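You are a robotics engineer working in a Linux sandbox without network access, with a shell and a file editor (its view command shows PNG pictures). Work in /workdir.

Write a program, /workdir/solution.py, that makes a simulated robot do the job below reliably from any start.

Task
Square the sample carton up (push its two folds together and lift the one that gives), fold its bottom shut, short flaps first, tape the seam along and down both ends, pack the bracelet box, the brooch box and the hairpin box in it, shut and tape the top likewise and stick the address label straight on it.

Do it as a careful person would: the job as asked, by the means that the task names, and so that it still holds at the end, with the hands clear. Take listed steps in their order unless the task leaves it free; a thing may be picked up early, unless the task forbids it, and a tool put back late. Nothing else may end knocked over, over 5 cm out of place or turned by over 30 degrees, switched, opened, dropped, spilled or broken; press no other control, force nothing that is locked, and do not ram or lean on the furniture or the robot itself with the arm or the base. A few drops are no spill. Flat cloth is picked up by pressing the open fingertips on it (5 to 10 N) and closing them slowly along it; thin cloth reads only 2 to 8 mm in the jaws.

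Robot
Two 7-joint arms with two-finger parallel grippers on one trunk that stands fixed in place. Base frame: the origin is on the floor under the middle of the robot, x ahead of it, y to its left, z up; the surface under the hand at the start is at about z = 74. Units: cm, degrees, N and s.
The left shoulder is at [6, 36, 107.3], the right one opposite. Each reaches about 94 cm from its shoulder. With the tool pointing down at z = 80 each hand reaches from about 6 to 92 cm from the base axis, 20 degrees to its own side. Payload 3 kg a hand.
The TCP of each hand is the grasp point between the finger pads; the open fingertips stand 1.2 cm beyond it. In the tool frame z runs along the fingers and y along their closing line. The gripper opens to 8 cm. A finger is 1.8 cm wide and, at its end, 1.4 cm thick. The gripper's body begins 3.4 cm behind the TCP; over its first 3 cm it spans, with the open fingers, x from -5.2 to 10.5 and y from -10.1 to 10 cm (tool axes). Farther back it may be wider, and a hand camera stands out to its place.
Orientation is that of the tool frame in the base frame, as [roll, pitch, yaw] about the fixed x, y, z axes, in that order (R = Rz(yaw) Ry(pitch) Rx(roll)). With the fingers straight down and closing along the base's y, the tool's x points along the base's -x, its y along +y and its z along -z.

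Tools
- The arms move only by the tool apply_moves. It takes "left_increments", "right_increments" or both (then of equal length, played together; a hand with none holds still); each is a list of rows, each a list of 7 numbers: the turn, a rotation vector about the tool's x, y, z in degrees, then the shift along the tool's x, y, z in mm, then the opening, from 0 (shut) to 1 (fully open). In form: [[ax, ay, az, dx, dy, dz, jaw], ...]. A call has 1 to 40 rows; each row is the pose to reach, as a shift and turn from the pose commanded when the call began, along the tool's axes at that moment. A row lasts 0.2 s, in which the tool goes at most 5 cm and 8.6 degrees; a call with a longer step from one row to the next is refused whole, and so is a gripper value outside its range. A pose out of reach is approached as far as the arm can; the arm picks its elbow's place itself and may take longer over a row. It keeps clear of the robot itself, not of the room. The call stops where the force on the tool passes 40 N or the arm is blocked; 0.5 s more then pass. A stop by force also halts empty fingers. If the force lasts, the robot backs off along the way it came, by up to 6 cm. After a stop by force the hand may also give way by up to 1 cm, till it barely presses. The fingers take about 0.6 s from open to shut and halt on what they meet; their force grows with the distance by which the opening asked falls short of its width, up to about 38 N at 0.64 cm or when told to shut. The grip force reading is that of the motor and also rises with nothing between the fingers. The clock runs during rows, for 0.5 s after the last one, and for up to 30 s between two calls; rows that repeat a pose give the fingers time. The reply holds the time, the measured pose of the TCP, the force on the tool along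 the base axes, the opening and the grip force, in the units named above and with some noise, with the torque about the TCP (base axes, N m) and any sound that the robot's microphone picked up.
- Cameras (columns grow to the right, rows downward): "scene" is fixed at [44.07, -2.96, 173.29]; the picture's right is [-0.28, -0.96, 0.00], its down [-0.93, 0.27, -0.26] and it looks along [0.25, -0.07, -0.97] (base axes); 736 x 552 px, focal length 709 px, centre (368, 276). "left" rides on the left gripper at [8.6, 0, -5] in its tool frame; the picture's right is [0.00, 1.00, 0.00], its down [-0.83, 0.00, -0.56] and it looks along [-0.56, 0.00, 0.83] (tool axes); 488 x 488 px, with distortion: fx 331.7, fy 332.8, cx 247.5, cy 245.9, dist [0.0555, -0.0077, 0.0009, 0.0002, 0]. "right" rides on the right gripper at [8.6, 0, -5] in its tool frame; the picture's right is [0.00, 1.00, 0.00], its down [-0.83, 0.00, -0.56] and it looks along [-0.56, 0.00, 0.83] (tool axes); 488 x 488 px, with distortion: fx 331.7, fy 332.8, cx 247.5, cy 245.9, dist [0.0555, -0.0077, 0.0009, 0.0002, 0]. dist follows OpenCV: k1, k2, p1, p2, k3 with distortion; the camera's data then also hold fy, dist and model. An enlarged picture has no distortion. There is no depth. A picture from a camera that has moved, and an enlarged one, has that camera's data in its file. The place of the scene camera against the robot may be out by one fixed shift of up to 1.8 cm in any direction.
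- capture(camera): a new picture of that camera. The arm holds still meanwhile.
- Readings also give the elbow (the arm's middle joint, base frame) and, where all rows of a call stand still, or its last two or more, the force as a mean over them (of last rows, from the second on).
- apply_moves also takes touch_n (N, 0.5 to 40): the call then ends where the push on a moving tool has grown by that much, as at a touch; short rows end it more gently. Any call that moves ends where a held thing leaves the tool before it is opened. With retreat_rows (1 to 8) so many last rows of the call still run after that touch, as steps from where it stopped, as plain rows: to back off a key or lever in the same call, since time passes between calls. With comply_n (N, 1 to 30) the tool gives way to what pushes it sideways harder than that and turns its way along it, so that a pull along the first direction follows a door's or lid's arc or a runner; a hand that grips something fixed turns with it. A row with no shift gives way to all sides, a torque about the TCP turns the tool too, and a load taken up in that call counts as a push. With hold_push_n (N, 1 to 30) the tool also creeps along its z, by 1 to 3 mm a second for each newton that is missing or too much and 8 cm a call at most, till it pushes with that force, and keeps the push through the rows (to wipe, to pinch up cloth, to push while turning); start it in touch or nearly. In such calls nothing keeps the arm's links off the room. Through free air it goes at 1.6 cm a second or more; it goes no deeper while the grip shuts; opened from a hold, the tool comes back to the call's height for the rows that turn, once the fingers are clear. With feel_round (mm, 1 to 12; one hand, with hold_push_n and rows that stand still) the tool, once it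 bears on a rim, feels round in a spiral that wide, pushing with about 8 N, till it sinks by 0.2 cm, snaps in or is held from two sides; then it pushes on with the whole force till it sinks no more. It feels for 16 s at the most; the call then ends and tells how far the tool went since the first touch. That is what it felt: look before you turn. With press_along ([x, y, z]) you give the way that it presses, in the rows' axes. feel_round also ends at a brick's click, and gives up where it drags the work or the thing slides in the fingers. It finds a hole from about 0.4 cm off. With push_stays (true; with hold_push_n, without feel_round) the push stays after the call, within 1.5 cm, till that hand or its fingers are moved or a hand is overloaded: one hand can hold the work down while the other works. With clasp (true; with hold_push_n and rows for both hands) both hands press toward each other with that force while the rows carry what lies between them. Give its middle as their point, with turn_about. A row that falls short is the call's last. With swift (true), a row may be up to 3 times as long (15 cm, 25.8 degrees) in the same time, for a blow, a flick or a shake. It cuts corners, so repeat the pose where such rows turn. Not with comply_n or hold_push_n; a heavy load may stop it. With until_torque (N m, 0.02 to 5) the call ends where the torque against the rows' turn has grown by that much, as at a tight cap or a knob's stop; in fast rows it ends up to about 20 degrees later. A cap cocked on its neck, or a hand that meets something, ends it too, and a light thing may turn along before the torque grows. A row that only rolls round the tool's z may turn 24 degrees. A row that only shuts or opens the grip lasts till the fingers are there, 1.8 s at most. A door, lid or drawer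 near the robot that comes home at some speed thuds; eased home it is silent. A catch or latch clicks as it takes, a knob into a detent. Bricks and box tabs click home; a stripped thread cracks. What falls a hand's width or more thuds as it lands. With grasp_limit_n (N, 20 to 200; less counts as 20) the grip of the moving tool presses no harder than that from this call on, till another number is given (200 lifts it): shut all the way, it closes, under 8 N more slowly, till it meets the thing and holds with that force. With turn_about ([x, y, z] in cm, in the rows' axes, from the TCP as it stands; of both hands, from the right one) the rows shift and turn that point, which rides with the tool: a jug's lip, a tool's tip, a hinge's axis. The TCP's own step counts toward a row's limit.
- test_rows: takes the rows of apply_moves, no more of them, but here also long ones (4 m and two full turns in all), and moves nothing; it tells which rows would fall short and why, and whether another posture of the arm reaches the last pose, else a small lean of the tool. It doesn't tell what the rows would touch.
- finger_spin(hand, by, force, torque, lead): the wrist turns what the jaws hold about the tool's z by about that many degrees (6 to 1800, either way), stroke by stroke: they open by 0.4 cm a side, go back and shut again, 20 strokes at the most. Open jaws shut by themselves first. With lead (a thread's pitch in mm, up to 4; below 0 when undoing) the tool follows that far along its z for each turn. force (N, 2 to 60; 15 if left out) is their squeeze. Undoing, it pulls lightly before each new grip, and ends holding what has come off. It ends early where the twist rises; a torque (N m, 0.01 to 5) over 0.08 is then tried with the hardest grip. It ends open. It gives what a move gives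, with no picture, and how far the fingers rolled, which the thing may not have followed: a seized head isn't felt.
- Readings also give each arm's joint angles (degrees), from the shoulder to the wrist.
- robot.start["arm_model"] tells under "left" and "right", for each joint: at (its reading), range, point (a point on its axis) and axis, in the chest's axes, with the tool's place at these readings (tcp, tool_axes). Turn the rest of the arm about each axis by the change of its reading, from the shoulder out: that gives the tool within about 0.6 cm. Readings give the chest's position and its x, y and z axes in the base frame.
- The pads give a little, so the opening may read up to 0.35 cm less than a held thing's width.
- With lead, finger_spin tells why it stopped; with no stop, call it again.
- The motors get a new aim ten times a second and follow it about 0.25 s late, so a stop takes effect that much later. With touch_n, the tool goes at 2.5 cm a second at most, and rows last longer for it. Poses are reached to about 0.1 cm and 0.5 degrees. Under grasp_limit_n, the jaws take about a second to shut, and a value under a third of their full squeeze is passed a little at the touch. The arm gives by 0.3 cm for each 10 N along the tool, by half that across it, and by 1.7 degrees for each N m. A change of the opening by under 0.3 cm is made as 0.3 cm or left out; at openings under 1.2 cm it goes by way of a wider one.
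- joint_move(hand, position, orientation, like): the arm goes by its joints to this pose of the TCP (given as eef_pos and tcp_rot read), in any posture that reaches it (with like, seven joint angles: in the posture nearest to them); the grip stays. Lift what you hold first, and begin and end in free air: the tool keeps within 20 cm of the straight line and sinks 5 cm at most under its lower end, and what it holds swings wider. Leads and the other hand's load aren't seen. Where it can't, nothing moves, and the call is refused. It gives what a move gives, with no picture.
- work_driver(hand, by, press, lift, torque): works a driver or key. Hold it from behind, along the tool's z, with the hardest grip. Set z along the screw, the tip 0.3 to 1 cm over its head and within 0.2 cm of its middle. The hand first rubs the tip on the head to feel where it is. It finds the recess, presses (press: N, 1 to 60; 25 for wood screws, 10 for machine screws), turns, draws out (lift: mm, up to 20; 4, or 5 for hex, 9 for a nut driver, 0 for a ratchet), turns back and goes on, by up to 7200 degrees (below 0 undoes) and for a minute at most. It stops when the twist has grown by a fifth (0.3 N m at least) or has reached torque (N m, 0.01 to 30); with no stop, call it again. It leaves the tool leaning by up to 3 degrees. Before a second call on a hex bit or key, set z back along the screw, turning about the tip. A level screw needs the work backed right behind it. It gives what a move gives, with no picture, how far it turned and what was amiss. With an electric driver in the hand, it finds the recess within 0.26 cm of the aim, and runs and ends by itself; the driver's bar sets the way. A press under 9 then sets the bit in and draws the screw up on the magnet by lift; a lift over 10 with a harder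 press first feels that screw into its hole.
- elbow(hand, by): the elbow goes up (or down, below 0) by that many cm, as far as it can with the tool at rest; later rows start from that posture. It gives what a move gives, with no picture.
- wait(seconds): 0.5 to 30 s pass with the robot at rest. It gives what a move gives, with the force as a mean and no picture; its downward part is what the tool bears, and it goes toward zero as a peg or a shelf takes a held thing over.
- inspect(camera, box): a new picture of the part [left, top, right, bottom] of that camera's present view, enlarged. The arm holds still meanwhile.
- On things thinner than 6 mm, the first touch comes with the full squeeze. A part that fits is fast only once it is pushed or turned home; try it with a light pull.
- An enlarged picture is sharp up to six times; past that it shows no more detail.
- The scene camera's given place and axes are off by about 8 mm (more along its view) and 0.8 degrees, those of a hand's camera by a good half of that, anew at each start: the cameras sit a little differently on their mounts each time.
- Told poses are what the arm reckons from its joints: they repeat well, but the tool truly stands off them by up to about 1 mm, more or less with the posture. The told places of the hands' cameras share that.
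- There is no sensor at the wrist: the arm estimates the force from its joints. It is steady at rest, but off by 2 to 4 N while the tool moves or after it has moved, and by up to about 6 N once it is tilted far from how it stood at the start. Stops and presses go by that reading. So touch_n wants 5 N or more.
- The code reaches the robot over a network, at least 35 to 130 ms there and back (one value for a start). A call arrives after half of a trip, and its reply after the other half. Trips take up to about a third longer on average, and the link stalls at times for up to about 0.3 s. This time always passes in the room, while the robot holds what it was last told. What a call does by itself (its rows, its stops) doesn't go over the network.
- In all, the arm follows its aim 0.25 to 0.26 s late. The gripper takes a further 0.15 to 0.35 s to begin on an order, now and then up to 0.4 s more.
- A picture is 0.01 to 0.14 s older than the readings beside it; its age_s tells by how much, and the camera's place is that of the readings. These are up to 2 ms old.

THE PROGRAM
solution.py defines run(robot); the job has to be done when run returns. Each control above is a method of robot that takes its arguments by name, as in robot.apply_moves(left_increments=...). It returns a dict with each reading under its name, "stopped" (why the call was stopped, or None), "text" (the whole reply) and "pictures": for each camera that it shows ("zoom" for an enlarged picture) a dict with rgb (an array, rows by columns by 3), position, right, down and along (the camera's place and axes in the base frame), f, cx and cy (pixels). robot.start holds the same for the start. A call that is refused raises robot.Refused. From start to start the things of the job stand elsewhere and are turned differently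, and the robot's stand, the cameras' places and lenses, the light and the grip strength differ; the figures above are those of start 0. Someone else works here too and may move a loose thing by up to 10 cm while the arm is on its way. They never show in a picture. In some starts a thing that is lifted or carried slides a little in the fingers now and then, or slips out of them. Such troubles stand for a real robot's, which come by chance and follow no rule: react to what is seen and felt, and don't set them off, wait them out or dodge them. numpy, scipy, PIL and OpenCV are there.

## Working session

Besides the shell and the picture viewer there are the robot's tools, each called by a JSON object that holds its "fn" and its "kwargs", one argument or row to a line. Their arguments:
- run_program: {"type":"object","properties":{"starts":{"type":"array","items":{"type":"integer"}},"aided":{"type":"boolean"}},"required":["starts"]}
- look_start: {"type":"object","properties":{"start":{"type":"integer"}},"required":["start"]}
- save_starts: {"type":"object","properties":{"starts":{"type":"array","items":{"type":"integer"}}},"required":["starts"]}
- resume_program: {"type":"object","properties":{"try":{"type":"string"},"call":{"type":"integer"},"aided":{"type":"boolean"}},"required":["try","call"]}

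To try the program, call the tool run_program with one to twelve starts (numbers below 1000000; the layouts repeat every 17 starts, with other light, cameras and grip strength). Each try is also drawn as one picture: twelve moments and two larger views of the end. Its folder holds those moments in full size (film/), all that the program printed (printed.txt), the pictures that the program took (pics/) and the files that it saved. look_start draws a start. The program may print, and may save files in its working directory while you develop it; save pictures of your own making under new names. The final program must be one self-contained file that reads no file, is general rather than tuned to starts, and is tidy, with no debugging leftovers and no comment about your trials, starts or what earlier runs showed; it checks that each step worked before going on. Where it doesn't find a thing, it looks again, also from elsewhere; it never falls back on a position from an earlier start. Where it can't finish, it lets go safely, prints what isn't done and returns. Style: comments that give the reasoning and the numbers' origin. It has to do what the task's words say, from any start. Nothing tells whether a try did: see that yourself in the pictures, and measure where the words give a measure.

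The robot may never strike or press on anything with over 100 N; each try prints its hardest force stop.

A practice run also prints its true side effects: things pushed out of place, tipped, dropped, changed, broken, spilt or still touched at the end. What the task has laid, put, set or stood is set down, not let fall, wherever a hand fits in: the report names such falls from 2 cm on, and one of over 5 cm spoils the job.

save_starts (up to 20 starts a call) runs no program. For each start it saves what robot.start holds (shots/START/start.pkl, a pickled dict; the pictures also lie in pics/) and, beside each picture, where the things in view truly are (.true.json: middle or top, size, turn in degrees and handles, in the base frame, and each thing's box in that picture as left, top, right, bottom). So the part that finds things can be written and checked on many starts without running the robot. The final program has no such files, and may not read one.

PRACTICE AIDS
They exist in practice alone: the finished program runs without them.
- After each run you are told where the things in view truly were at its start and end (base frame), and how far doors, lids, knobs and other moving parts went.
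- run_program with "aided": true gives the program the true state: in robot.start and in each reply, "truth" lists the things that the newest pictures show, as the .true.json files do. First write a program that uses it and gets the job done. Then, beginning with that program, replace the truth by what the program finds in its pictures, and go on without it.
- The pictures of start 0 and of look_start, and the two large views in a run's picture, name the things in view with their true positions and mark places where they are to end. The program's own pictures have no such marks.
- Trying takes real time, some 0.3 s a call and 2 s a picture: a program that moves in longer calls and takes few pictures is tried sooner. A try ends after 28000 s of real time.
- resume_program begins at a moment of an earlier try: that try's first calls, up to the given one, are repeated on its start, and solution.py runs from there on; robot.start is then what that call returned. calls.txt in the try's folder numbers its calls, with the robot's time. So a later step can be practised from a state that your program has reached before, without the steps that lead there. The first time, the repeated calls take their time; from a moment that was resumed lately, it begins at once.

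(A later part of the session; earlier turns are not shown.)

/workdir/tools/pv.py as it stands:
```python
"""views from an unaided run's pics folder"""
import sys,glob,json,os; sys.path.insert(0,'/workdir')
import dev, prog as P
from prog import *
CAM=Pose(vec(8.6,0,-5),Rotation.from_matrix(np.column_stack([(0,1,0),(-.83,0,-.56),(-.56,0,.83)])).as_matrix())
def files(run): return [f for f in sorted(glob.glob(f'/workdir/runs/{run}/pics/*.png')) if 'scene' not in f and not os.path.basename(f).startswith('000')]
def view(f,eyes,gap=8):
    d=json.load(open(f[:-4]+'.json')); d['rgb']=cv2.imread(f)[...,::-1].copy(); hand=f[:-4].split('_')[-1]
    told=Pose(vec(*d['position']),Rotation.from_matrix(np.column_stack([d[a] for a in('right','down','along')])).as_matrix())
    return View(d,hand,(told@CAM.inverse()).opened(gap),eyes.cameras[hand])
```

View /workdir/view/m.jpg

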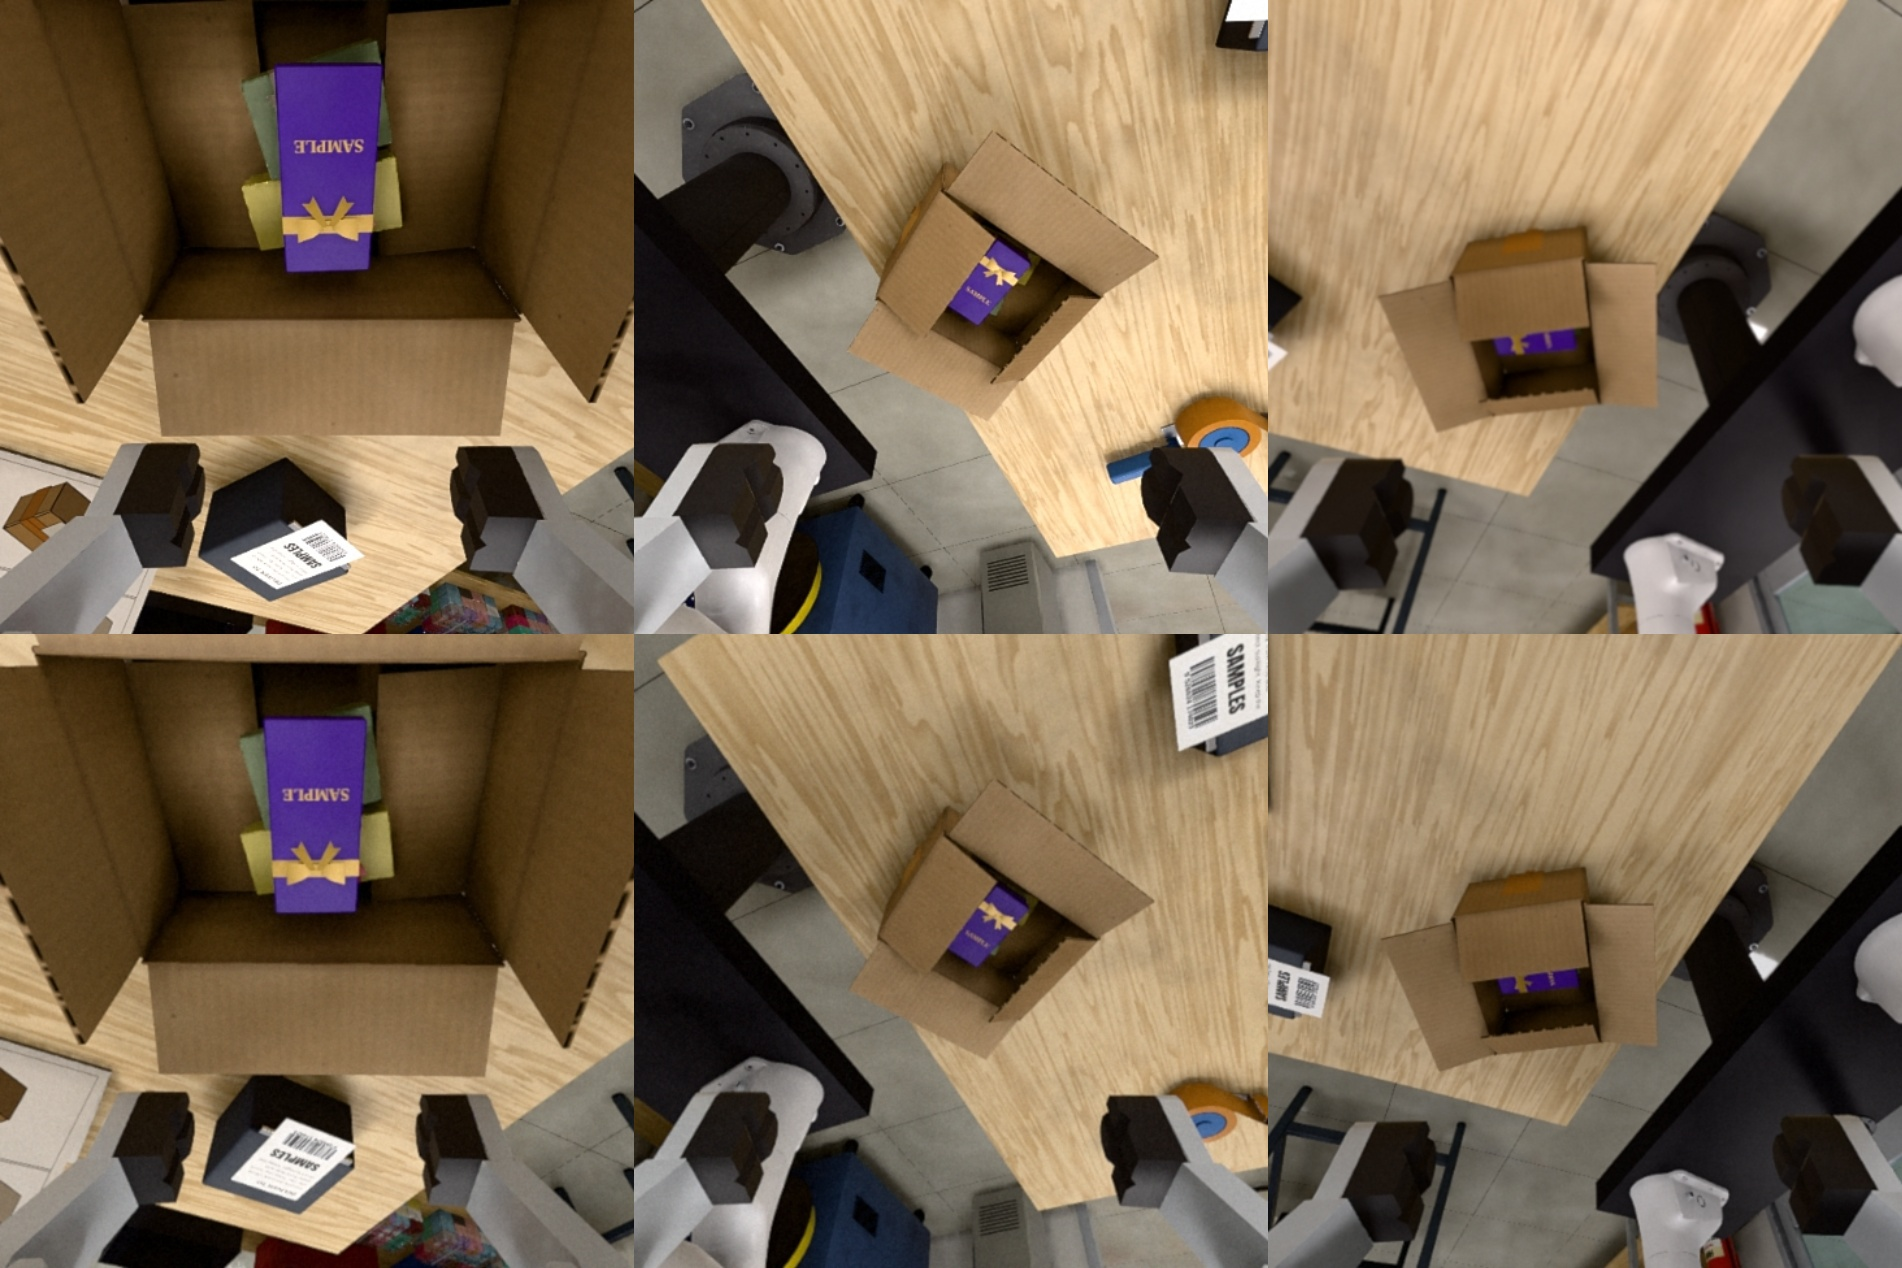

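```bash
cd /workdir; time python3 tools/t_held.py 128 126_start173
```

```text
brooch 126_start173 316_left.png held [-0.02  0.21 -2.15] e0.63 carton moved 0.04 0.04 -0.1 lands 0.4 -2.2
brooch 128_start193 288_left.png held [ 0.    0.14 -2.15] e0.65 carton moved 0.04 0.02 -0.1 lands 0.5 -2.1
brooch 128_start194 292_left.png held [-0.07  0.22 -0.99] e0.69 carton moved 0.06 -0.14 -0.4 lands 0.3 -2.4
brooch 128_start195 341_left.png held [-0.1   0.2  -1.96] e0.63 carton moved 0.01 -0.19 0.2 lands 0.5 -2.2
brooch 128_start196 285_left.png held [-0.12  0.2  -3.16] e0.58 carton moved -0.04 -0.07 -0.6 lands 0.7 -2.3
brooch 128_start197 284_left.png held [-0.08  0.16 -1.76] e0.71 carton moved 0.02 -0.07 -0.5 lands 0.4 -2.4
brooch 128_start198 281_left.png held [-0.09  0.18 -2.81] e0.64 carton moved 0.13 -0.05 -0.4 lands 0.2 -2.2
brooch 128_start199 278_left.png held [-0.06  0.2  -2.69] e0.62 carton moved 0.18 -0.02 0.0 lands 0.4 -2.3
brooch 128_start201 271_left.png held [-0.08  0.15 -1.77] e0.63 carton moved 0.04 0.02 0.1 lands 0.5 -2.4
brooch 128_start202 335_left.png held [-0.04  0.22 -2.04] e0.63 carton moved 0.03 -0.05 -0.6 lands 0.3 -2.4
brooch 128_start203 336_left.png held [ 0.01  0.15 -3.71] e0.54 carton moved 0.11 -0.22 -0.2 lands 0.4 -2.2
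brooch 128_start204 284_left.png held [-0.11  0.23 -1.73] e0.62 carton moved -0.11 -0.05 0.3 lands 0.5 -2.0
hairpin 126_start173 337_left.png held [ 0.01  0.14 -1.35] e0.75 carton moved 0.10 0.23 0.1 lands 0.0 2.8
hairpin 128_start193 310_left.png held [-0.28  0.82  4.4 ] e0.58 carton moved -0.21 0.16 0.2 lands 0.1 2.8
hairpin 128_start194 313_left.png held [-0.5   1.81 12.54] e0.38 carton moved -0.21 0.25 0.3 lands 0.1 2.7
hairpin 128_start195 362_left.png held [-0.    0.16 -1.06] e0.69 carton moved -0.40 0.02 0.0 lands 0.3 2.9
hairpin 128_start196 306_left.png held [-0.52  0.85  5.79] e0.52 carton moved -0.26 0.26 0.2 lands 0.8 2.8
hairpin 128_start197 314_left.png held [-0.11  0.19 -0.07] e0.63 carton moved -0.17 0.16 0.3 lands -0.1 2.7
hairpin 128_start198 302_left.png held [-0.1   0.19 -0.27] e0.60 carton moved -0.13 0.20 0.3 lands -0.1 2.7
hairpin 128_start199 299_left.png held [-0.07  0.19  0.05] e0.54 carton moved -0.09 0.06 -0.0 lands -0.2 2.7
hairpin 128_start201 292_left.png held [ 0.01  0.14 -1.99] e0.66 carton moved -0.34 0.21 -0.1 lands 0.1 2.6
hairpin 128_start202 357_left.png held [ 0.02  0.16 -0.4 ] e0.69 carton moved -0.42 0.10 -0.2 lands 0.3 2.8
hairpin 128_start203 357_left.png held [-0.4   0.03  0.29] e0.46 carton moved -0.46 0.07 -0.6 lands -0.0 2.9
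hairpin 128_start204 305_left.png held [-0.08  0.22 -0.04] e0.64 carton moved -0.29 0.18 0.3 lands 0.0 2.8
real	0m41.217s
user	1m17.471s
sys	0m2.401s
```

```bash
cd /workdir; python3 -c "import dev"; cp solution.py view/solution_128.py; cp prog.py solution.py; awk 'length>120' solution.py; python3 -m pyflakes solution.py 2>&1 | head; cp -r src view/src_129; df -h /workdir | tail -1
```

```text
python3.13: No module named pyflakes
/dev/vda        252G  7.3G   74G   9% /
```

{"fn": "run_program", "kwargs": {
  "starts": [205,206,207,208,209,210,211,212,213,214,215,217]
}}

```text
start 205: the program ran to its end; ended at 1124 s after 482 calls; force stops 0; side effects: none; picture: runs/129_start205/film.png
truly, at the start (base frame, cm): bracelet box middle [63.6, -7.4, 75.6], turned 43.0 degrees; sample carton inside top [56.8, -27.4, 81.8], turned -172.0 degrees; brooch box middle [49.9, 20.5, 75.8], turned -126.0 degrees; hairpin box middle [48.9, 7.1, 75.5], turned 39.0 degrees; address label middle [79.3, 2.9, 81.5], turned -65.0 degrees; sample carton back wall middle [42.5, -33.6, 75.1], turned to 178.0 degrees (shut 90.0, open 0.0); sample carton back bottom flap middle [41.3, -25.0, 75.1], turned to 0.0 degrees (shut 90.0, open 0.0); sample carton back top flap middle [43.7, -42.1, 75.1], turned to 0.0 degrees (shut 90.0, open 0.0); sample carton right top flap middle [40.1, -42.2, 74.4], turned to -0.0 degrees (shut 90.0, open 0.0); sample carton front bottom flap middle [56.2, -23.0, 74.2], turned to 0.0 degrees (shut 90.0, open 0.0); sample carton front top flap middle [58.5, -40.1, 74.2], turned to 0.0 degrees (shut 90.0, open 0.0); sample carton left wall middle [60.8, -31.1, 74.8], turned to 2.0 degrees (shut 90.0, open 0.0); sample carton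 left bottom flap middle [59.7, -22.9, 74.8], turned to 0.0 degrees (shut 90.0, open 0.0); sample carton left top flap middle [61.9, -39.3, 74.8], turned to 0.0 degrees (shut 90.0, open 0.0); label feeder middle [81.7, 3.9, 77.7], turned -65.0 degrees
truly, at the end (base frame, cm): sample carton middle [51.7, -16.3, 79.0], turned -59.0 degrees; address label middle [48.5, -18.4, 84.0], turned -150.0 degrees; sample carton right top flap middle [49.0, -27.0, 83.0], turned to 96.8 degrees (shut 90.0, open 0.0); sample carton back top flap middle [42.2, -22.8, 83.8], turned to 90.4 degrees (shut 90.0, open 0.0); sample carton right wall middle [51.0, -30.2, 79.0], turned to 87.4 degrees (shut 90.0, open 0.0); sample carton back wall middle [38.9, -24.8, 79.0], turned to 92.6 degrees (shut 90.0, open 0.0); sample carton front top flap middle [48.5, -18.3, 83.8], turned to 90.4 degrees (shut 90.0, open 0.0); sample carton left top flap middle [41.7, -14.1, 83.1], turned to 95.4 degrees (shut 90.0, open 0.0); blue tape gun middle [64.1, -63.3, 76.9], turned -9.0 degrees
truly, parts that move: sample carton back wall turns from 90 (shut) to 0 (open) degrees: 178 at the start, 72.7 to 178 on the way, 92.6 at the end; sample carton back bottom flap turns from 90 (shut) to 0 (open) degrees: 0 at the start, -6.8 to 90.7 on the way, 90 at the end; sample carton back top flap turns from 90 (shut) to 0 (open) degrees: 0 at the start, -149.2 to 90.5 on the way, 90.4 at the end; sample carton right top flap turns from 90 (shut) to 0 (open) degrees: -0 at the start, -0 to 158 on the way, 96.8 at the end; sample carton front bottom flap turns from 90 (shut) to 0 (open) degrees: 0 at the start, -0.2 to 90.5 on the way, 90 at the end; sample carton front top flap turns from 90 (shut)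 to 0 (open) degrees: 0 at the start, -138.8 to 90.5 on the way, 90.4 at the end; sample carton left wall turns from 90 (shut) to 0 (open) degrees: 2 at the start, 2 to 107.3 on the way, 87.4 at the end; sample carton left bottom flap turns from 90 (shut) to 0 (open) degrees: 0 at the start, 0 to 142.8 on the way, 89.7 at the end
Setback: the carton is not to be seen
The carton is packed, taped and labelled.

start 206: the program ran to its end; ended at 1263 s after 561 calls; force stops 0; side effects: none; picture: runs/129_start206/film.png
truly, at the start (base frame, cm): bracelet box middle [69.7, -5.2, 75.6], turned 139.0 degrees; sample carton inside top [70.3, -24.6, 81.8], turned -175.0 degrees; brooch box middle [55.0, -9.6, 75.8], turned 152.0 degrees; hairpin box middle [65.8, 8.3, 75.5], turned 34.0 degrees; address label middle [84.4, -2.1, 81.5], turned -84.0 degrees; sample carton back top flap middle [56.5, -38.7, 75.1], turned to 0.0 degrees (shut 90.0, open 0.0); sample carton right top flap middle [53.0, -38.6, 74.4], turned to -0.0 degrees (shut 90.0, open 0.0); sample carton back wall middle [55.8, -30.1, 75.1], turned to 178.0 degrees (shut 90.0, open 0.0); sample carton back bottom flap middle [55.0, -21.5, 75.1], turned to 0.0 degrees (shut 90.0, open 0.0); sample carton front top flap middle [71.4, -37.4, 74.2], turned to 0.0 degrees (shut 90.0, open 0.0); sample carton right bottom flap middle [51.6, -22.2, 74.4], turned to -0.0 degrees (shut 90.0, open 0.0); sample carton left top flap middle [74.9, -36.7, 74.8], turned to 0.0 degrees (shut 90.0, open 0.0); sample carton left wall middle [74.2, -28.5, 74.8], turned to 2.0 degrees (shut 90.0, open 0.0); sample carton front bottom flap middle [70.0, -20.2, 74.2], turned to 0.0 degrees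 (shut 90.0, open 0.0); sample carton left bottom flap middle [73.5, -20.3, 74.8], turned to 0.0 degrees (shut 90.0, open 0.0); blue tape gun middle [65.5, -68.9, 76.9], turned 15.0 degrees
truly, at the end (base frame, cm): sample carton middle [52.0, -10.9, 79.0], turned -59.0 degrees; address label middle [48.7, -13.0, 84.0], turned -149.0 degrees; sample carton right top flap middle [49.3, -21.6, 82.9], turned to 98.4 degrees (shut 90.0, open 0.0); sample carton right wall middle [51.3, -24.7, 79.0], turned to 87.4 degrees (shut 90.0, open 0.0); sample carton back top flap middle [42.4, -17.4, 83.8], turned to 90.5 degrees (shut 90.0, open 0.0); sample carton back wall middle [39.2, -19.4, 79.0], turned to 92.6 degrees (shut 90.0, open 0.0); sample carton front top flap middle [48.7, -12.9, 83.8], turned to 90.5 degrees (shut 90.0, open 0.0); sample carton left top flap middle [41.9, -8.7, 82.8], turned to 98.8 degrees (shut 90.0, open 0.0); blue tape gun middle [65.6, -68.7, 76.9], turned 15.0 degrees
truly, parts that move: sample carton back top flap turns from 90 (shut) to 0 (open) degrees: 0 at the start, -149.7 to 90.6 on the way, 90.5 at the end; sample carton right top flap turns from 90 (shut) to 0 (open) degrees: -0 at the start, -0 to 161.3 on the way, 98.4 at the end; sample carton back wall turns from 90 (shut) to 0 (open) degrees: 178 at the start, 73 to 178 on the way, 92.6 at the end; sample carton back bottom flap turns from 90 (shut) to 0 (open) degrees: 0 at the start, -7.1 to 90.6 on the way, 90 at the end; sample carton front top flap turns from 90 (shut) to 0 (open) degrees: 0 at the start, -137.8 to 90.5 on the way, 90.5 at the end; sample carton right bottom flap turns from 90 (shut) to 0 (open) degrees: -0 at the start, -0 to 160 on the way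, 89.9 at the end; sample carton left top flap turns from 90 (shut) to 0 (open) degrees: 0 at the start, -1 to 162.4 on the way, 98.8 at the end; sample carton left wall turns from 90 (shut) to 0 (open) degrees: 2 at the start, 2 to 107 on the way, 87.4 at the end
Setback: stopped in row 17 (left hand): the held thing left the tool; the commanded pose is now the measured one
Setback: stopped in row 5 (left hand): the held thing left the tool; the commanded pose is now the measured one
Setback: stopped in row 6 (left hand): the held thing left the tool; the commanded pose is now the measured one
The carton is packed, taped and labelled.

start 207: the program ran to its end; ended at 1080 s after 480 calls; force stops 0; side effects: none; picture: runs/129_start207/film.png
truly, at the start (base frame, cm): sample carton middle [72.8, -31.5, 74.2], turned -86.0 degrees; bracelet box middle [73.4, -12.1, 75.6], turned -14.0 degrees; sample carton inside top [68.6, -31.8, 81.8], turned -86.0 degrees; brooch box middle [63.6, -8.8, 75.8], turned 126.0 degrees; hairpin box middle [69.7, 8.7, 75.5], turned -90.0 degrees; address label middle [84.8, -0.9, 81.5], turned -92.0 degrees; sample carton front bottom flap middle [64.2, -32.1, 74.2], turned to 0.0 degrees (shut 90.0, open 0.0); sample carton left bottom flap middle [64.3, -28.5, 74.8], turned to 0.0 degrees (shut 90.0, open 0.0); sample carton back bottom flap middle [65.1, -47.0, 75.1], turned to 0.0 degrees (shut 90.0, open 0.0); sample carton right bottom flap middle [65.7, -50.5, 74.4], turned to -0.0 degrees (shut 90.0, open 0.0); sample carton left wall middle [72.5, -28.0, 74.8], turned to 2.0 degrees (shut 90.0, open 0.0); sample carton back wall middle [73.7, -46.5, 75.1], turned to 178.0 degrees (shut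 90.0, open 0.0)
truly, at the end (base frame, cm): sample carton middle [54.9, -14.4, 79.0], turned -59.0 degrees; address label middle [51.9, -16.6, 84.0], turned -149.0 degrees; sample carton right top flap middle [52.2, -25.1, 83.1], turned to 94.7 degrees (shut 90.0, open 0.0); sample carton back top flap middle [45.4, -21.0, 83.8], turned to 90.3 degrees (shut 90.0, open 0.0); sample carton right wall middle [54.3, -28.2, 79.0], turned to 87.4 degrees (shut 90.0, open 0.0); sample carton back wall middle [42.1, -22.9, 79.0], turned to 92.6 degrees (shut 90.0, open 0.0); sample carton front top flap middle [51.6, -16.4, 83.8], turned to 90.4 degrees (shut 90.0, open 0.0); sample carton left top flap middle [44.8, -12.3, 83.1], turned to 95.5 degrees (shut 90.0, open 0.0)
truly, parts that move: sample carton front bottom flap turns from 90 (shut) to 0 (open) degrees: 0 at the start, -0.4 to 90.4 on the way, 90 at the end; sample carton left bottom flap turns from 90 (shut) to 0 (open) degrees: 0 at the start, 0 to 148.2 on the way, 89.7 at the end; sample carton back bottom flap turns from 90 (shut) to 0 (open) degrees: 0 at the start, -7.1 to 90.5 on the way, 90 at the end; sample carton right bottom flap turns from 90 (shut) to 0 (open) degrees: -0 at the start, -0 to 158.9 on the way, 89.9 at the end; sample carton left wall turns from 90 (shut) to 0 (open) degrees: 2 at the start, 2 to 107.7 on the way, 87.4 at the end; sample carton back wall turns from 90 (shut) to 0 (open) degrees: 178 at the start, 72.3 to 178 on the way, 92.6 at the end; sample carton right wall turns from 90 (shut) to 0 (open) degrees: 2 at the start, 2 to 107.7 on the way, 87.4 at the end; sample carton right top flap turns from 90 (shut) to 0 (open) degrees: -0 at the start, -0.1 to 155.8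 on the way, 94.7 at the end
The carton is packed, taped and labelled.

start 208: the program ran to its end; ended at 1089 s after 479 calls; force stops 0; side effects: none; picture: runs/129_start208/film.png
truly, at the start (base frame, cm): sample carton middle [66.5, -14.0, 74.2], turned -93.0 degrees; bracelet box middle [68.0, 6.8, 75.6], turned 150.0 degrees; sample carton inside top [62.3, -13.8, 81.8], turned -93.0 degrees; brooch box middle [51.8, 11.8, 75.8], turned -61.0 degrees; hairpin box middle [51.0, 26.4, 75.5], turned 151.0 degrees; address label middle [78.5, 17.6, 81.5], turned -98.0 degrees; sample carton back bottom flap middle [57.1, -28.5, 75.1], turned to 0.0 degrees (shut 90.0, open 0.0); sample carton front bottom flap middle [57.9, -13.5, 74.2], turned to 0.0 degrees (shut 90.0, open 0.0); sample carton back wall middle [65.7, -29.0, 75.1], turned to 178.0 degrees (shut 90.0, open 0.0); sample carton left bottom flap middle [58.5, -10.0, 74.8], turned to 0.0 degrees (shut 90.0, open 0.0); sample carton left wall middle [66.7, -10.5, 74.8], turned to 2.0 degrees (shut 90.0, open 0.0); sample carton back top flap middle [74.3, -29.5, 75.1], turned to 0.0 degrees (shut 90.0, open 0.0); sample carton front top flap middle [75.2, -14.5, 74.2], turned to 0.0 degrees (shut 90.0, open 0.0); sample carton left top flap middle [75.0, -11.0, 74.8], turned to 0.0 degrees (shut 90.0, open 0.0); blue tape gun middle [68.7, -51.2, 76.9], turned 13.0 degrees; label feeder middle [81.0, 17.2, 77.7], turned -98.0 degrees
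truly, at the end (base frame, cm): sample carton middle [61.4, -6.1, 79.0], turned -60.0 degrees; address label middle [58.2, -8.0, 84.0], turned -150.0 degrees; sample carton right top flap middle [58.5, -16.7, 83.2], turned to 93.9 degrees (shut 90.0, open 0.0); blue tape gun middle [68.7, -51.0, 76.9], turned 13.0 degrees; sample carton back top flap middle [51.8, -12.5, 83.8], turned to 90.3 degrees (shut 90.0, open 0.0); sample carton right wall middle [60.6, -19.9, 79.0], turned to 87.4 degrees (shut 90.0, open 0.0); sample carton back wall middle [48.5, -14.4, 79.0], turned to 92.6 degrees (shut 90.0, open 0.0)
truly, parts that move: sample carton back bottom flap turns from 90 (shut) to 0 (open) degrees: 0 at the start, -6.7 to 90.5 on the way, 90 at the end; sample carton front bottom flap turns from 90 (shut) to 0 (open) degrees: 0 at the start, -0.7 to 90.5 on the way, 90 at the end; sample carton back wall turns from 90 (shut) to 0 (open) degrees: 178 at the start, 72.7 to 178 on the way, 92.6 at the end; sample carton left bottom flap turns from 90 (shut) to 0 (open) degrees: 0 at the start, 0 to 147.2 on the way, 89.7 at the end; sample carton left wall turns from 90 (shut) to 0 (open) degrees: 2 at the start, 2 to 107.3 on the way, 87.4 at the end; sample carton back top flap turns from 90 (shut) to 0 (open) degrees: 0 at the start, -147.1 to 90.4 on the way, 90.3 at the end; sample carton front top flap turns from 90 (shut) to 0 (open) degrees: 0 at the start, -140 to 90.4 on the way, 90.4 at the end; sample carton left top flap turns from 90 (shut) to 0 (open) degrees: 0 at the start, -0.9 to 155.7 on the way, 94.6 at the end
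Setback: the right camera could not be calibrated on the table
Setback: stopped in row 16 (right hand): the held thing left the tool; the commanded pose is now the measured one
The carton is packed, taped and labelled.

start 209: the program ran to its end; ended at 996 s after 425 calls; force stops 0; side effects: none; picture: runs/129_start209/film.png
truly, at the start (base frame, cm): sample carton middle [62.5, -17.8, 74.2], turned -71.0 degrees; bracelet box middle [71.6, 7.7, 75.6], turned -147.0 degrees; sample carton inside top [58.5, -19.2, 81.8], turned -71.0 degrees; brooch box middle [57.3, 6.3, 75.8], turned -18.0 degrees; hairpin box middle [60.4, 27.7, 75.5], turned -96.0 degrees; address label middle [82.8, 13.3, 81.5], turned -93.0 degrees; sample carton back bottom flap middle [59.3, -34.8, 75.1], turned to 0.0 degrees (shut 90.0, open 0.0); sample carton back wall middle [67.4, -32.0, 75.1], turned to 178.0 degrees (shut 90.0, open 0.0); sample carton front bottom flap middle [54.3, -20.7, 74.2], turned to 0.0 degrees (shut 90.0, open 0.0); sample carton left bottom flap middle [53.5, -17.2, 74.8], turned to 0.0 degrees (shut 90.0, open 0.0); sample carton left wall middle [61.3, -14.5, 74.8], turned to 2.0 degrees (shut 90.0, open 0.0); sample carton back top flap middle [75.6, -29.1, 75.1], turned to 0.0 degrees (shut 90.0, open 0.0); sample carton front top flap middle [70.6, -15.0, 74.2], turned to 0.0 degrees (shut 90.0, open 0.0); sample carton left top flap middle [69.1, -11.8, 74.8], turned to 0.0 degrees (shut 90.0, open 0.0); blue tape gun middle [65.3, -52.8, 76.9], turned -8.0 degrees; leaflet middle [96.2, -24.2, 87.3], turned -94.0 degrees
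truly, at the end (base frame, cm): sample carton middle [61.1, -9.1, 79.0], turned -59.0 degrees; address label middle [58.1, -11.6, 84.0], turned -150.0 degrees; sample carton right top flap middle [58.3, -19.8, 82.9], turned to 98.2 degrees (shut 90.0, open 0.0); sample carton back top flap middle [51.5, -15.6, 83.8], turned to 90.4 degrees (shut 90.0, open 0.0); blue tape gun middle [65.4, -52.8, 76.9], turned -8.0 degrees; sample carton right wall middle [60.4, -23.0, 79.0], turned to 87.4 degrees (shut 90.0, open 0.0); sample carton back wall middle [48.2, -17.6, 79.0], turned to 92.6 degrees (shut 90.0, open 0.0); sample carton front top flap middle [57.8, -11.1, 83.8], turned to 90.4 degrees (shut 90.0, open 0.0)
truly, parts that move: sample carton back bottom flap turns from 90 (shut) to 0 (open) degrees: 0 at the start, -6.7 to 90.4 on the way, 90 at the end; sample carton back wall turns from 90 (shut) to 0 (open) degrees: 178 at the start, 72.8 to 178 on the way, 92.6 at the end; sample carton front bottom flap turns from 90 (shut) to 0 (open) degrees: 0 at the start, -0.3 to 90.3 on the way, 90 at the end; sample carton left bottom flap turns from 90 (shut) to 0 (open) degrees: 0 at the start, 0 to 143.2 on the way, 89.7 at the end; sample carton left wall turns from 90 (shut) to 0 (open) degrees: 2 at the start, 2 to 107.2 on the way, 87.4 at the end; sample carton back top flap turns from 90 (shut) to 0 (open) degrees: 0 at the start, -149.9 to 90.5 on the way, 90.4 at the end; sample carton front top flap turns from 90 (shut) to 0 (open) degrees: 0 at the start, -138.7 to 90.4 on the way, 90.4 at the end; sample carton left top flap turns from 90 (shut) to 0 (open) degrees: 0 at the start, -0.9 to 151.6 on the way, 93.1 at the end
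The carton is packed, taped and labelled.

start 210: the program ran to its end; ended at 1305 s after 567 calls; force stops 0; side effects: none; picture: runs/129_start210/film.png
truly, at the start (base frame, cm): sample carton middle [71.0, -31.8, 74.2], turned -112.0 degrees; bracelet box middle [60.3, -10.1, 75.6], turned -139.0 degrees; sample carton inside top [67.1, -30.3, 81.8], turned -112.0 degrees; brooch box middle [48.7, -9.7, 75.8], turned -76.0 degrees; hairpin box middle [56.6, 13.1, 75.5], turned -44.0 degrees; address label middle [85.1, -3.0, 81.5], turned -95.0 degrees; sample carton back bottom flap middle [57.5, -42.6, 75.1], turned to 0.0 degrees (shut 90.0, open 0.0); sample carton front bottom flap middle [63.0, -28.7, 74.2], turned to 0.0 degrees (shut 90.0, open 0.0); sample carton left bottom flap middle [64.6, -25.5, 74.8], turned to 0.0 degrees (shut 90.0, open 0.0); sample carton right bottom flap middle [56.6, -46.0, 74.4], turned to -0.0 degrees (shut 90.0, open 0.0); sample carton back wall middle [65.5, -45.8, 75.1], turned to 178.0 degrees (shut 90.0, open 0.0); sample carton left wall middle [72.3, -28.6, 74.8], turned to 2.0 degrees (shut 90.0, open 0.0); sample carton right wall middle [64.2, -49.1, 74.4], turned to 2.0 degrees (shut 90.0, open 0.0); sample carton back top flap middle [73.6, -48.9, 75.1], turned to 0.0 degrees (shut 90.0, open 0.0); sample carton front top flap middle [79.1, -35.0, 74.2], turned to 0.0 degrees (shut 90.0, open 0.0); sample carton left top flap middle [80.0, -31.6, 74.8], turned to 0.0 degrees (shut 90.0, open 0.0)
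truly, at the end (base frame, cm): sample carton middle [53.8, -10.8, 79.0], turned -57.0 degrees; address label middle [51.0, -13.5, 84.0], turned -148.0 degrees; sample carton right top flap middle [51.3, -21.5, 83.0], turned to 95.8 degrees (shut 90.0, open 0.0); sample carton right wall middle [53.5, -24.6, 79.0], turned to 87.4 degrees (shut 90.0, open 0.0); sample carton back top flap middle [44.4, -17.6, 83.8], turned to 90.4 degrees (shut 90.0, open 0.0); sample carton back wall middle [41.2, -19.6, 79.0], turned to 92.6 degrees (shut 90.0, open 0.0); sample carton front top flap middle [50.6, -12.8, 83.8], turned to 90.4 degrees (shut 90.0, open 0.0); sample carton left top flap middle [43.6, -8.9, 83.1], turned to 95.1 degrees (shut 90.0, open 0.0)
truly, parts that move: sample carton back bottom flap turns from 90 (shut) to 0 (open) degrees: 0 at the start, -7.2 to 90.6 on the way, 90 at the end; sample carton front bottom flap turns from 90 (shut) to 0 (open) degrees: 0 at the start, -0.4 to 90.5 on the way, 90 at the end; sample carton left bottom flap turns from 90 (shut) to 0 (open) degrees: 0 at the start, 0 to 144.8 on the way, 89.7 at the end; sample carton right bottom flap turns from 90 (shut) to 0 (open) degrees: -0 at the start, -0.1 to 161.3 on the way, 89.7 at the end; sample carton back wall turns from 90 (shut) to 0 (open) degrees: 178 at the start, 72.7 to 178 on the way, 92.6 at the end; sample carton left wall turns from 90 (shut) to 0 (open) degrees: 2 at the start, 2 to 107.3 on the way, 87.4 at the end; sample carton right wall turns from 90 (shut) to 0 (open) degrees: 2 at the start, 2 to 107.3 on the way, 87.4 at the end; sample carton back top flap turns from 90 (shut) to 0 (open) degrees: 0 at the start, -150.2 to 90.5 on the way, 90.4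 at the end
Setback: stopped in row 7 (right hand): the held thing left the tool; the commanded pose is now the measured one
Setback: stopped in row 32 (left hand): the held thing left the tool; the commanded pose is now the measured one
Setback: stopped in row 6 (left hand): the held thing left the tool; the commanded pose is now the measured one
The carton is packed, taped and labelled.

start 211: the program ran to its end; ended at 1170 s after 519 calls; force stops 0; side effects: none; picture: runs/129_start211/film.png
truly, at the start (base frame, cm): bracelet box middle [76.1, 2.2, 75.6], turned -4.0 degrees; sample carton inside top [72.1, -25.5, 81.8], turned -102.0 degrees; brooch box middle [81.3, 18.9, 75.8], turned 95.0 degrees; hairpin box middle [53.8, -6.1, 75.5], turned -114.0 degrees; address label middle [89.1, 1.3, 81.5], turned -115.0 degrees; sample carton back bottom flap middle [64.5, -39.2, 75.1], turned to 0.0 degrees (shut 90.0, open 0.0); sample carton front bottom flap middle [67.7, -24.6, 74.2], turned to 0.0 degrees (shut 90.0, open 0.0); sample carton left bottom flap middle [68.9, -21.2, 74.8], turned to 0.0 degrees (shut 90.0, open 0.0); sample carton back wall middle [72.9, -41.1, 75.1], turned to 178.0 degrees (shut 90.0, open 0.0); sample carton left wall middle [76.9, -23.0, 74.8], turned to 2.0 degrees (shut 90.0, open 0.0); sample carton back top flap middle [81.4, -42.9, 75.1], turned to 0.0 degrees (shut 90.0, open 0.0); sample carton front top flap middle [84.6, -28.3, 74.2], turned to 0.0 degrees (shut 90.0, open 0.0); sample carton left top flap middle [85.0, -24.8, 74.8], turned to 0.0 degrees (shut 90.0, open 0.0); label feeder middle [91.5, 0.2, 77.7], turned -115.0 degrees; blue tape gun middle [73.5, -59.8, 76.9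], turned 5.0 degrees
truly, at the end (base frame, cm): sample carton middle [61.2, -10.6, 79.0], turned -58.0 degrees; address label middle [58.0, -12.8, 84.0], turned -148.0 degrees; sample carton right top flap middle [58.7, -21.3, 83.0], turned to 96.4 degrees (shut 90.0, open 0.0); sample carton back top flap middle [51.8, -17.3, 83.8], turned to 90.4 degrees (shut 90.0, open 0.0); sample carton back wall middle [48.5, -19.3, 79.0], turned to 92.6 degrees (shut 90.0, open 0.0); sample carton right wall middle [60.8, -24.4, 79.0], turned to 87.4 degrees (shut 90.0, open 0.0); sample carton front top flap middle [57.9, -12.6, 83.8], turned to 90.4 degrees (shut 90.0, open 0.0); sample carton left top flap middle [51.0, -8.6, 83.1], turned to 94.5 degrees (shut 90.0, open 0.0)
truly, parts that move: sample carton back bottom flap turns from 90 (shut) to 0 (open) degrees: 0 at the start, -7 to 90.4 on the way, 90 at the end; sample carton front bottom flap turns from 90 (shut) to 0 (open) degrees: 0 at the start, -0.5 to 90.3 on the way, 90 at the end; sample carton left bottom flap turns from 90 (shut) to 0 (open) degrees: 0 at the start, 0 to 142.2 on the way, 89.7 at the end; sample carton back wall turns from 90 (shut) to 0 (open) degrees: 178 at the start, 73.5 to 178 on the way, 92.6 at the end; sample carton left wall turns from 90 (shut) to 0 (open) degrees: 2 at the start, 2 to 106.5 on the way, 87.4 at the end; sample carton back top flap turns from 90 (shut) to 0 (open) degrees: 0 at the start, -147.7 to 90.5 on the way, 90.4 at the end; sample carton front top flap turns from 90 (shut) to 0 (open) degrees: 0 at the start, -138.7 to 90.5 on the way, 90.4 at the end; sample carton left top flap turns from 90 (shut) to 0 (open) degrees: 0 at the start, -1.1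 to 155.4 on the way, 94.5 at the end
Setback: stopped in row 6 (left hand): the held thing left the tool; the commanded pose is now the measured one
Setback: stopped in row 14 (right hand): the held thing left the tool; the commanded pose is now the measured one
The carton is packed, taped and labelled.

start 212: the program ran to its end; ended at 1107 s after 478 calls; force stops 0; side effects: none; picture: runs/129_start212/film.png
truly, at the start (base frame, cm): sample carton middle [57.3, -29.7, 74.2], turned -55.0 degrees; bracelet box middle [47.2, -10.7, 75.6], turned 102.0 degrees; sample carton inside top [53.8, -32.2, 81.8], turned -55.0 degrees; brooch box middle [65.1, 2.0, 75.8], turned 123.0 degrees; hairpin box middle [50.5, -0.1, 75.5], turned 126.0 degrees; address label middle [77.3, 0.6, 81.5], turned -115.0 degrees; sample carton front bottom flap middle [50.2, -34.7, 74.2], turned to 0.0 degrees (shut 90.0, open 0.0); sample carton left bottom flap middle [48.5, -31.6, 74.8], turned to 0.0 degrees (shut 90.0, open 0.0); sample carton back bottom flap middle [58.7, -47.0, 75.1], turned to 0.0 degrees (shut 90.0, open 0.0); sample carton left wall middle [55.3, -26.9, 74.8], turned to 2.0 degrees (shut 90.0, open 0.0); sample carton back wall middle [65.8, -42.1, 75.1], turned to 178.0 degrees (shut 90.0, open 0.0); label feeder middle [79.7, -0.4, 77.7], turned -115.0 degrees; sample carton front top flap middle [64.3, -24.8, 74.2], turned to 0.0 degrees (shut 90.0, open 0.0); sample carton left top flap middle [62.0, -22.2, 74.8], turned to 0.0 degrees (shut 90.0, open 0.0); sample carton back top flap middle [72.9, -37.1, 75.1], turned to 0.0 degrees (shut 90.0, open 0.0); leaflet middle [92.9, -40.7, 87.3], turned -94.0 degrees
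truly, at the end (base frame, cm): sample carton middle [60.6, -10.9, 79.0], turned -59.0 degrees; address label middle [57.7, -13.7, 84.0], turned -149.0 degrees; sample carton right top flap middle [57.9, -21.5, 83.0], turned to 95.6 degrees (shut 90.0, open 0.0); sample carton back top flap middle [51.1, -17.4, 83.8], turned to 90.4 degrees (shut 90.0, open 0.0); sample carton right wall middle [60.0, -24.7, 79.0], turned to 87.4 degrees (shut 90.0, open 0.0); sample carton back wall middle [47.8, -19.4, 79.0], turned to 92.6 degrees (shut 90.0, open 0.0); sample carton front top flap middle [57.3, -12.9, 83.8], turned to 90.4 degrees (shut 90.0, open 0.0); sample carton left top flap middle [50.5, -8.7, 83.1], turned to 94.8 degrees (shut 90.0, open 0.0); blue tape gun middle [57.6, -73.8, 76.9], turned 6.0 degrees
truly, parts that move: sample carton front bottom flap turns from 90 (shut) to 0 (open) degrees: 0 at the start, -0.5 to 90.5 on the way, 90 at the end; sample carton left bottom flap turns from 90 (shut) to 0 (open) degrees: 0 at the start, 0 to 146.3 on the way, 89.7 at the end; sample carton back bottom flap turns from 90 (shut) to 0 (open) degrees: 0 at the start, -7 to 90.6 on the way, 90 at the end; sample carton left wall turns from 90 (shut) to 0 (open) degrees: 2 at the start, 2 to 107.4 on the way, 87.4 at the end; sample carton back wall turns from 90 (shut) to 0 (open) degrees: 178 at the start, 72.6 to 178 on the way, 92.6 at the end; sample carton front top flap turns from 90 (shut) to 0 (open) degrees: 0 at the start, -138.2 to 90.4 on the way, 90.4 at the end; sample carton left top flap turns from 90 (shut) to 0 (open) degrees: 0 at the start, -1 to 155.7 on the way, 94.8 at the end; sample carton back top flap turns from 90 (shut) to 0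 (open) degrees: 0 at the start, -150 to 90.5 on the way, 90.4 at the end
Setback: stopped in row 10 (left hand): the held thing left the tool; the commanded pose is now the measured one
The carton is packed, taped and labelled.

start 213: the program ran to its end; ended at 915 s after 405 calls; force stops 0; side effects: none; picture: runs/129_start213/film.png
truly, at the start (base frame, cm): bracelet box middle [67.8, -0.3, 75.6], turned -85.0 degrees; sample carton inside top [72.3, -15.2, 81.8], turned -159.0 degrees; brooch box middle [64.7, 12.2, 75.8], turned 116.0 degrees; hairpin box middle [65.9, 22.2, 75.5], turned -113.0 degrees; address label middle [91.0, 11.5, 81.5], turned -78.0 degrees; sample carton back wall middle [59.8, -24.5, 75.1], turned to 178.0 degrees (shut 90.0, open 0.0); sample carton back top flap middle [62.9, -32.5, 75.1], turned to 0.0 degrees (shut 90.0, open 0.0); sample carton right top flap middle [59.5, -33.4, 74.4], turned to -0.0 degrees (shut 90.0, open 0.0); sample carton back bottom flap middle [56.7, -16.4, 75.1], turned to 0.0 degrees (shut 90.0, open 0.0); sample carton front top flap middle [76.9, -27.1, 74.2], turned to 0.0 degrees (shut 90.0, open 0.0); sample carton left wall middle [77.1, -17.8, 74.8], turned to 2.0 degrees (shut 90.0, open 0.0); sample carton front bottom flap middle [70.7, -11.0, 74.2], turned to 0.0 degrees (shut 90.0, open 0.0); sample carton left top flap middle [80.0, -25.5, 74.8], turned to 0.0 degrees (shut 90.0, open 0.0); sample carton left bottom flap middle [74.1, -10.1, 74.8], turned to 0.0 degrees (shut 90.0, open 0.0); blue tape gun middle [77.8, -54.1, 76.9], turned -3.0 degrees
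truly, at the end (base frame, cm): sample carton middle [61.2, -10.2, 79.0], turned -59.0 degrees; address label middle [58.1, -12.3, 84.0], turned -149.0 degrees; sample carton right top flap middle [58.5, -20.9, 83.0], turned to 96.3 degrees (shut 90.0, open 0.0); sample carton back top flap middle [51.7, -16.8, 83.8], turned to 90.4 degrees (shut 90.0, open 0.0); sample carton right wall middle [60.6, -24.0, 79.0], turned to 87.4 degrees (shut 90.0, open 0.0); sample carton back wall middle [48.4, -18.7, 79.0], turned to 92.6 degrees (shut 90.0, open 0.0); sample carton front top flap middle [57.9, -12.2, 83.8], turned to 90.4 degrees (shut 90.0, open 0.0); sample carton left top flap middle [51.1, -8.1, 83.1], turned to 94.4 degrees (shut 90.0, open 0.0)
truly, parts that move: sample carton back wall turns from 90 (shut) to 0 (open) degrees: 178 at the start, 72.3 to 178 on the way, 92.6 at the end; sample carton back top flap turns from 90 (shut) to 0 (open) degrees: 0 at the start, -148.9 to 90.5 on the way, 90.4 at the end; sample carton right top flap turns from 90 (shut) to 0 (open) degrees: -0 at the start, -0 to 158.7 on the way, 96.3 at the end; sample carton back bottom flap turns from 90 (shut) to 0 (open) degrees: 0 at the start, -6.2 to 90.6 on the way, 90 at the end; sample carton front top flap turns from 90 (shut) to 0 (open) degrees: 0 at the start, -137.8 to 90.4 on the way, 90.4 at the end; sample carton left wall turns from 90 (shut) to 0 (open) degrees: 2 at the start, 2 to 107.7 on the way, 87.4 at the end; sample carton front bottom flap turns from 90 (shut) to 0 (open) degrees: 0 at the start, -0.3 to 90.4 on the way, 90 at the end; sample carton left top flap turns from 90 (shut) to 0 (open) degrees: 0 at the start, -0.9 to 155.7 on the way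, 94.4 at the end
The carton is packed, taped and labelled.

start 214: the program ran to its end; ended at 939 s after 409 calls; force stops 0; side effects: none; picture: runs/129_start214/film.png
truly, at the start (base frame, cm): sample carton middle [64.6, -25.3, 74.2], turned -94.0 degrees; bracelet box middle [73.5, -1.5, 75.6], turned -75.0 degrees; sample carton inside top [60.4, -25.1, 81.8], turned -94.0 degrees; brooch box middle [65.2, 13.9, 75.8], turned -99.0 degrees; hairpin box middle [51.2, -7.2, 75.5], turned 92.0 degrees; address label middle [84.9, 8.7, 81.5], turned -89.0 degrees; sample carton back bottom flap middle [55.0, -39.7, 75.1], turned to 0.0 degrees (shut 90.0, open 0.0); sample carton back wall middle [63.6, -40.3, 75.1], turned to 178.0 degrees (shut 90.0, open 0.0); sample carton front bottom flap middle [56.0, -24.8, 74.2], turned to 0.0 degrees (shut 90.0, open 0.0); sample carton left bottom flap middle [56.6, -21.3, 74.8], turned to 0.0 degrees (shut 90.0, open 0.0); sample carton left wall middle [64.8, -21.8, 74.8], turned to 2.0 degrees (shut 90.0, open 0.0); blue tape gun middle [61.2, -59.4, 76.9], turned 14.0 degrees; sample carton back top flap middle [72.2, -40.9, 75.1], turned to 0.0 degrees (shut 90.0, open 0.0); label feeder middle [87.5, 8.7, 77.7], turned -89.0 degrees; sample carton front top flap middle [73.2, -25.9, 74.2], turned to 0.0 degrees (shut 90.0, open 0.0); sample carton left top flap middle [73.1, -22.4, 74.8], turned to 0.0 degrees (shut 90.0, open 0.0)
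truly, at the end (base frame, cm): sample carton middle [60.8, -10.9, 79.0], turned -58.0 degrees; address label middle [57.7, -13.2, 84.0], turned -148.0 degrees; sample carton right top flap middle [58.2, -21.6, 83.1], turned to 95.0 degrees (shut 90.0, open 0.0); sample carton back top flap middle [51.3, -17.5, 83.8], turned to 90.4 degrees (shut 90.0, open 0.0); sample carton right wall middle [60.4, -24.7, 79.0], turned to 87.4 degrees (shut 90.0, open 0.0); sample carton back wall middle [48.1, -19.5, 79.0], turned to 92.6 degrees (shut 90.0, open 0.0); blue tape gun middle [61.4, -59.3, 76.9], turned 15.0 degrees; sample carton front top flap middle [57.6, -12.9, 83.8], turned to 90.5 degrees (shut 90.0, open 0.0); sample carton left top flap middle [50.7, -8.8, 83.0], turned to 96.4 degrees (shut 90.0, open 0.0)
truly, parts that move: sample carton back bottom flap turns from 90 (shut) to 0 (open) degrees: 0 at the start, -7 to 90.6 on the way, 90 at the end; sample carton back wall turns from 90 (shut) to 0 (open) degrees: 178 at the start, 72.5 to 178 on the way, 92.6 at the end; sample carton front bottom flap turns from 90 (shut) to 0 (open) degrees: 0 at the start, -0.4 to 90.5 on the way, 90 at the end; sample carton left bottom flap turns from 90 (shut) to 0 (open) degrees: 0 at the start, 0 to 145.8 on the way, 89.7 at the end; sample carton left wall turns from 90 (shut) to 0 (open) degrees: 2 at the start, 2 to 107.5 on the way, 87.4 at the end; sample carton back top flap turns from 90 (shut) to 0 (open) degrees: 0 at the start, -149.7 to 90.5 on the way, 90.4 at the end; sample carton front top flap turns from 90 (shut) to 0 (open) degrees: 0 at the start, -139.4 to 90.5 on the way, 90.5 at the end; sample carton left top flap turns from 90 (shut) to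 0 (open) degrees: 0 at the start, -1 to 158 on the way, 96.4 at the end
The carton is packed, taped and labelled.

start 215: the program ran to its end; ended at 938 s after 420 calls; force stops 0; side effects: none; picture: runs/129_start215/film.png
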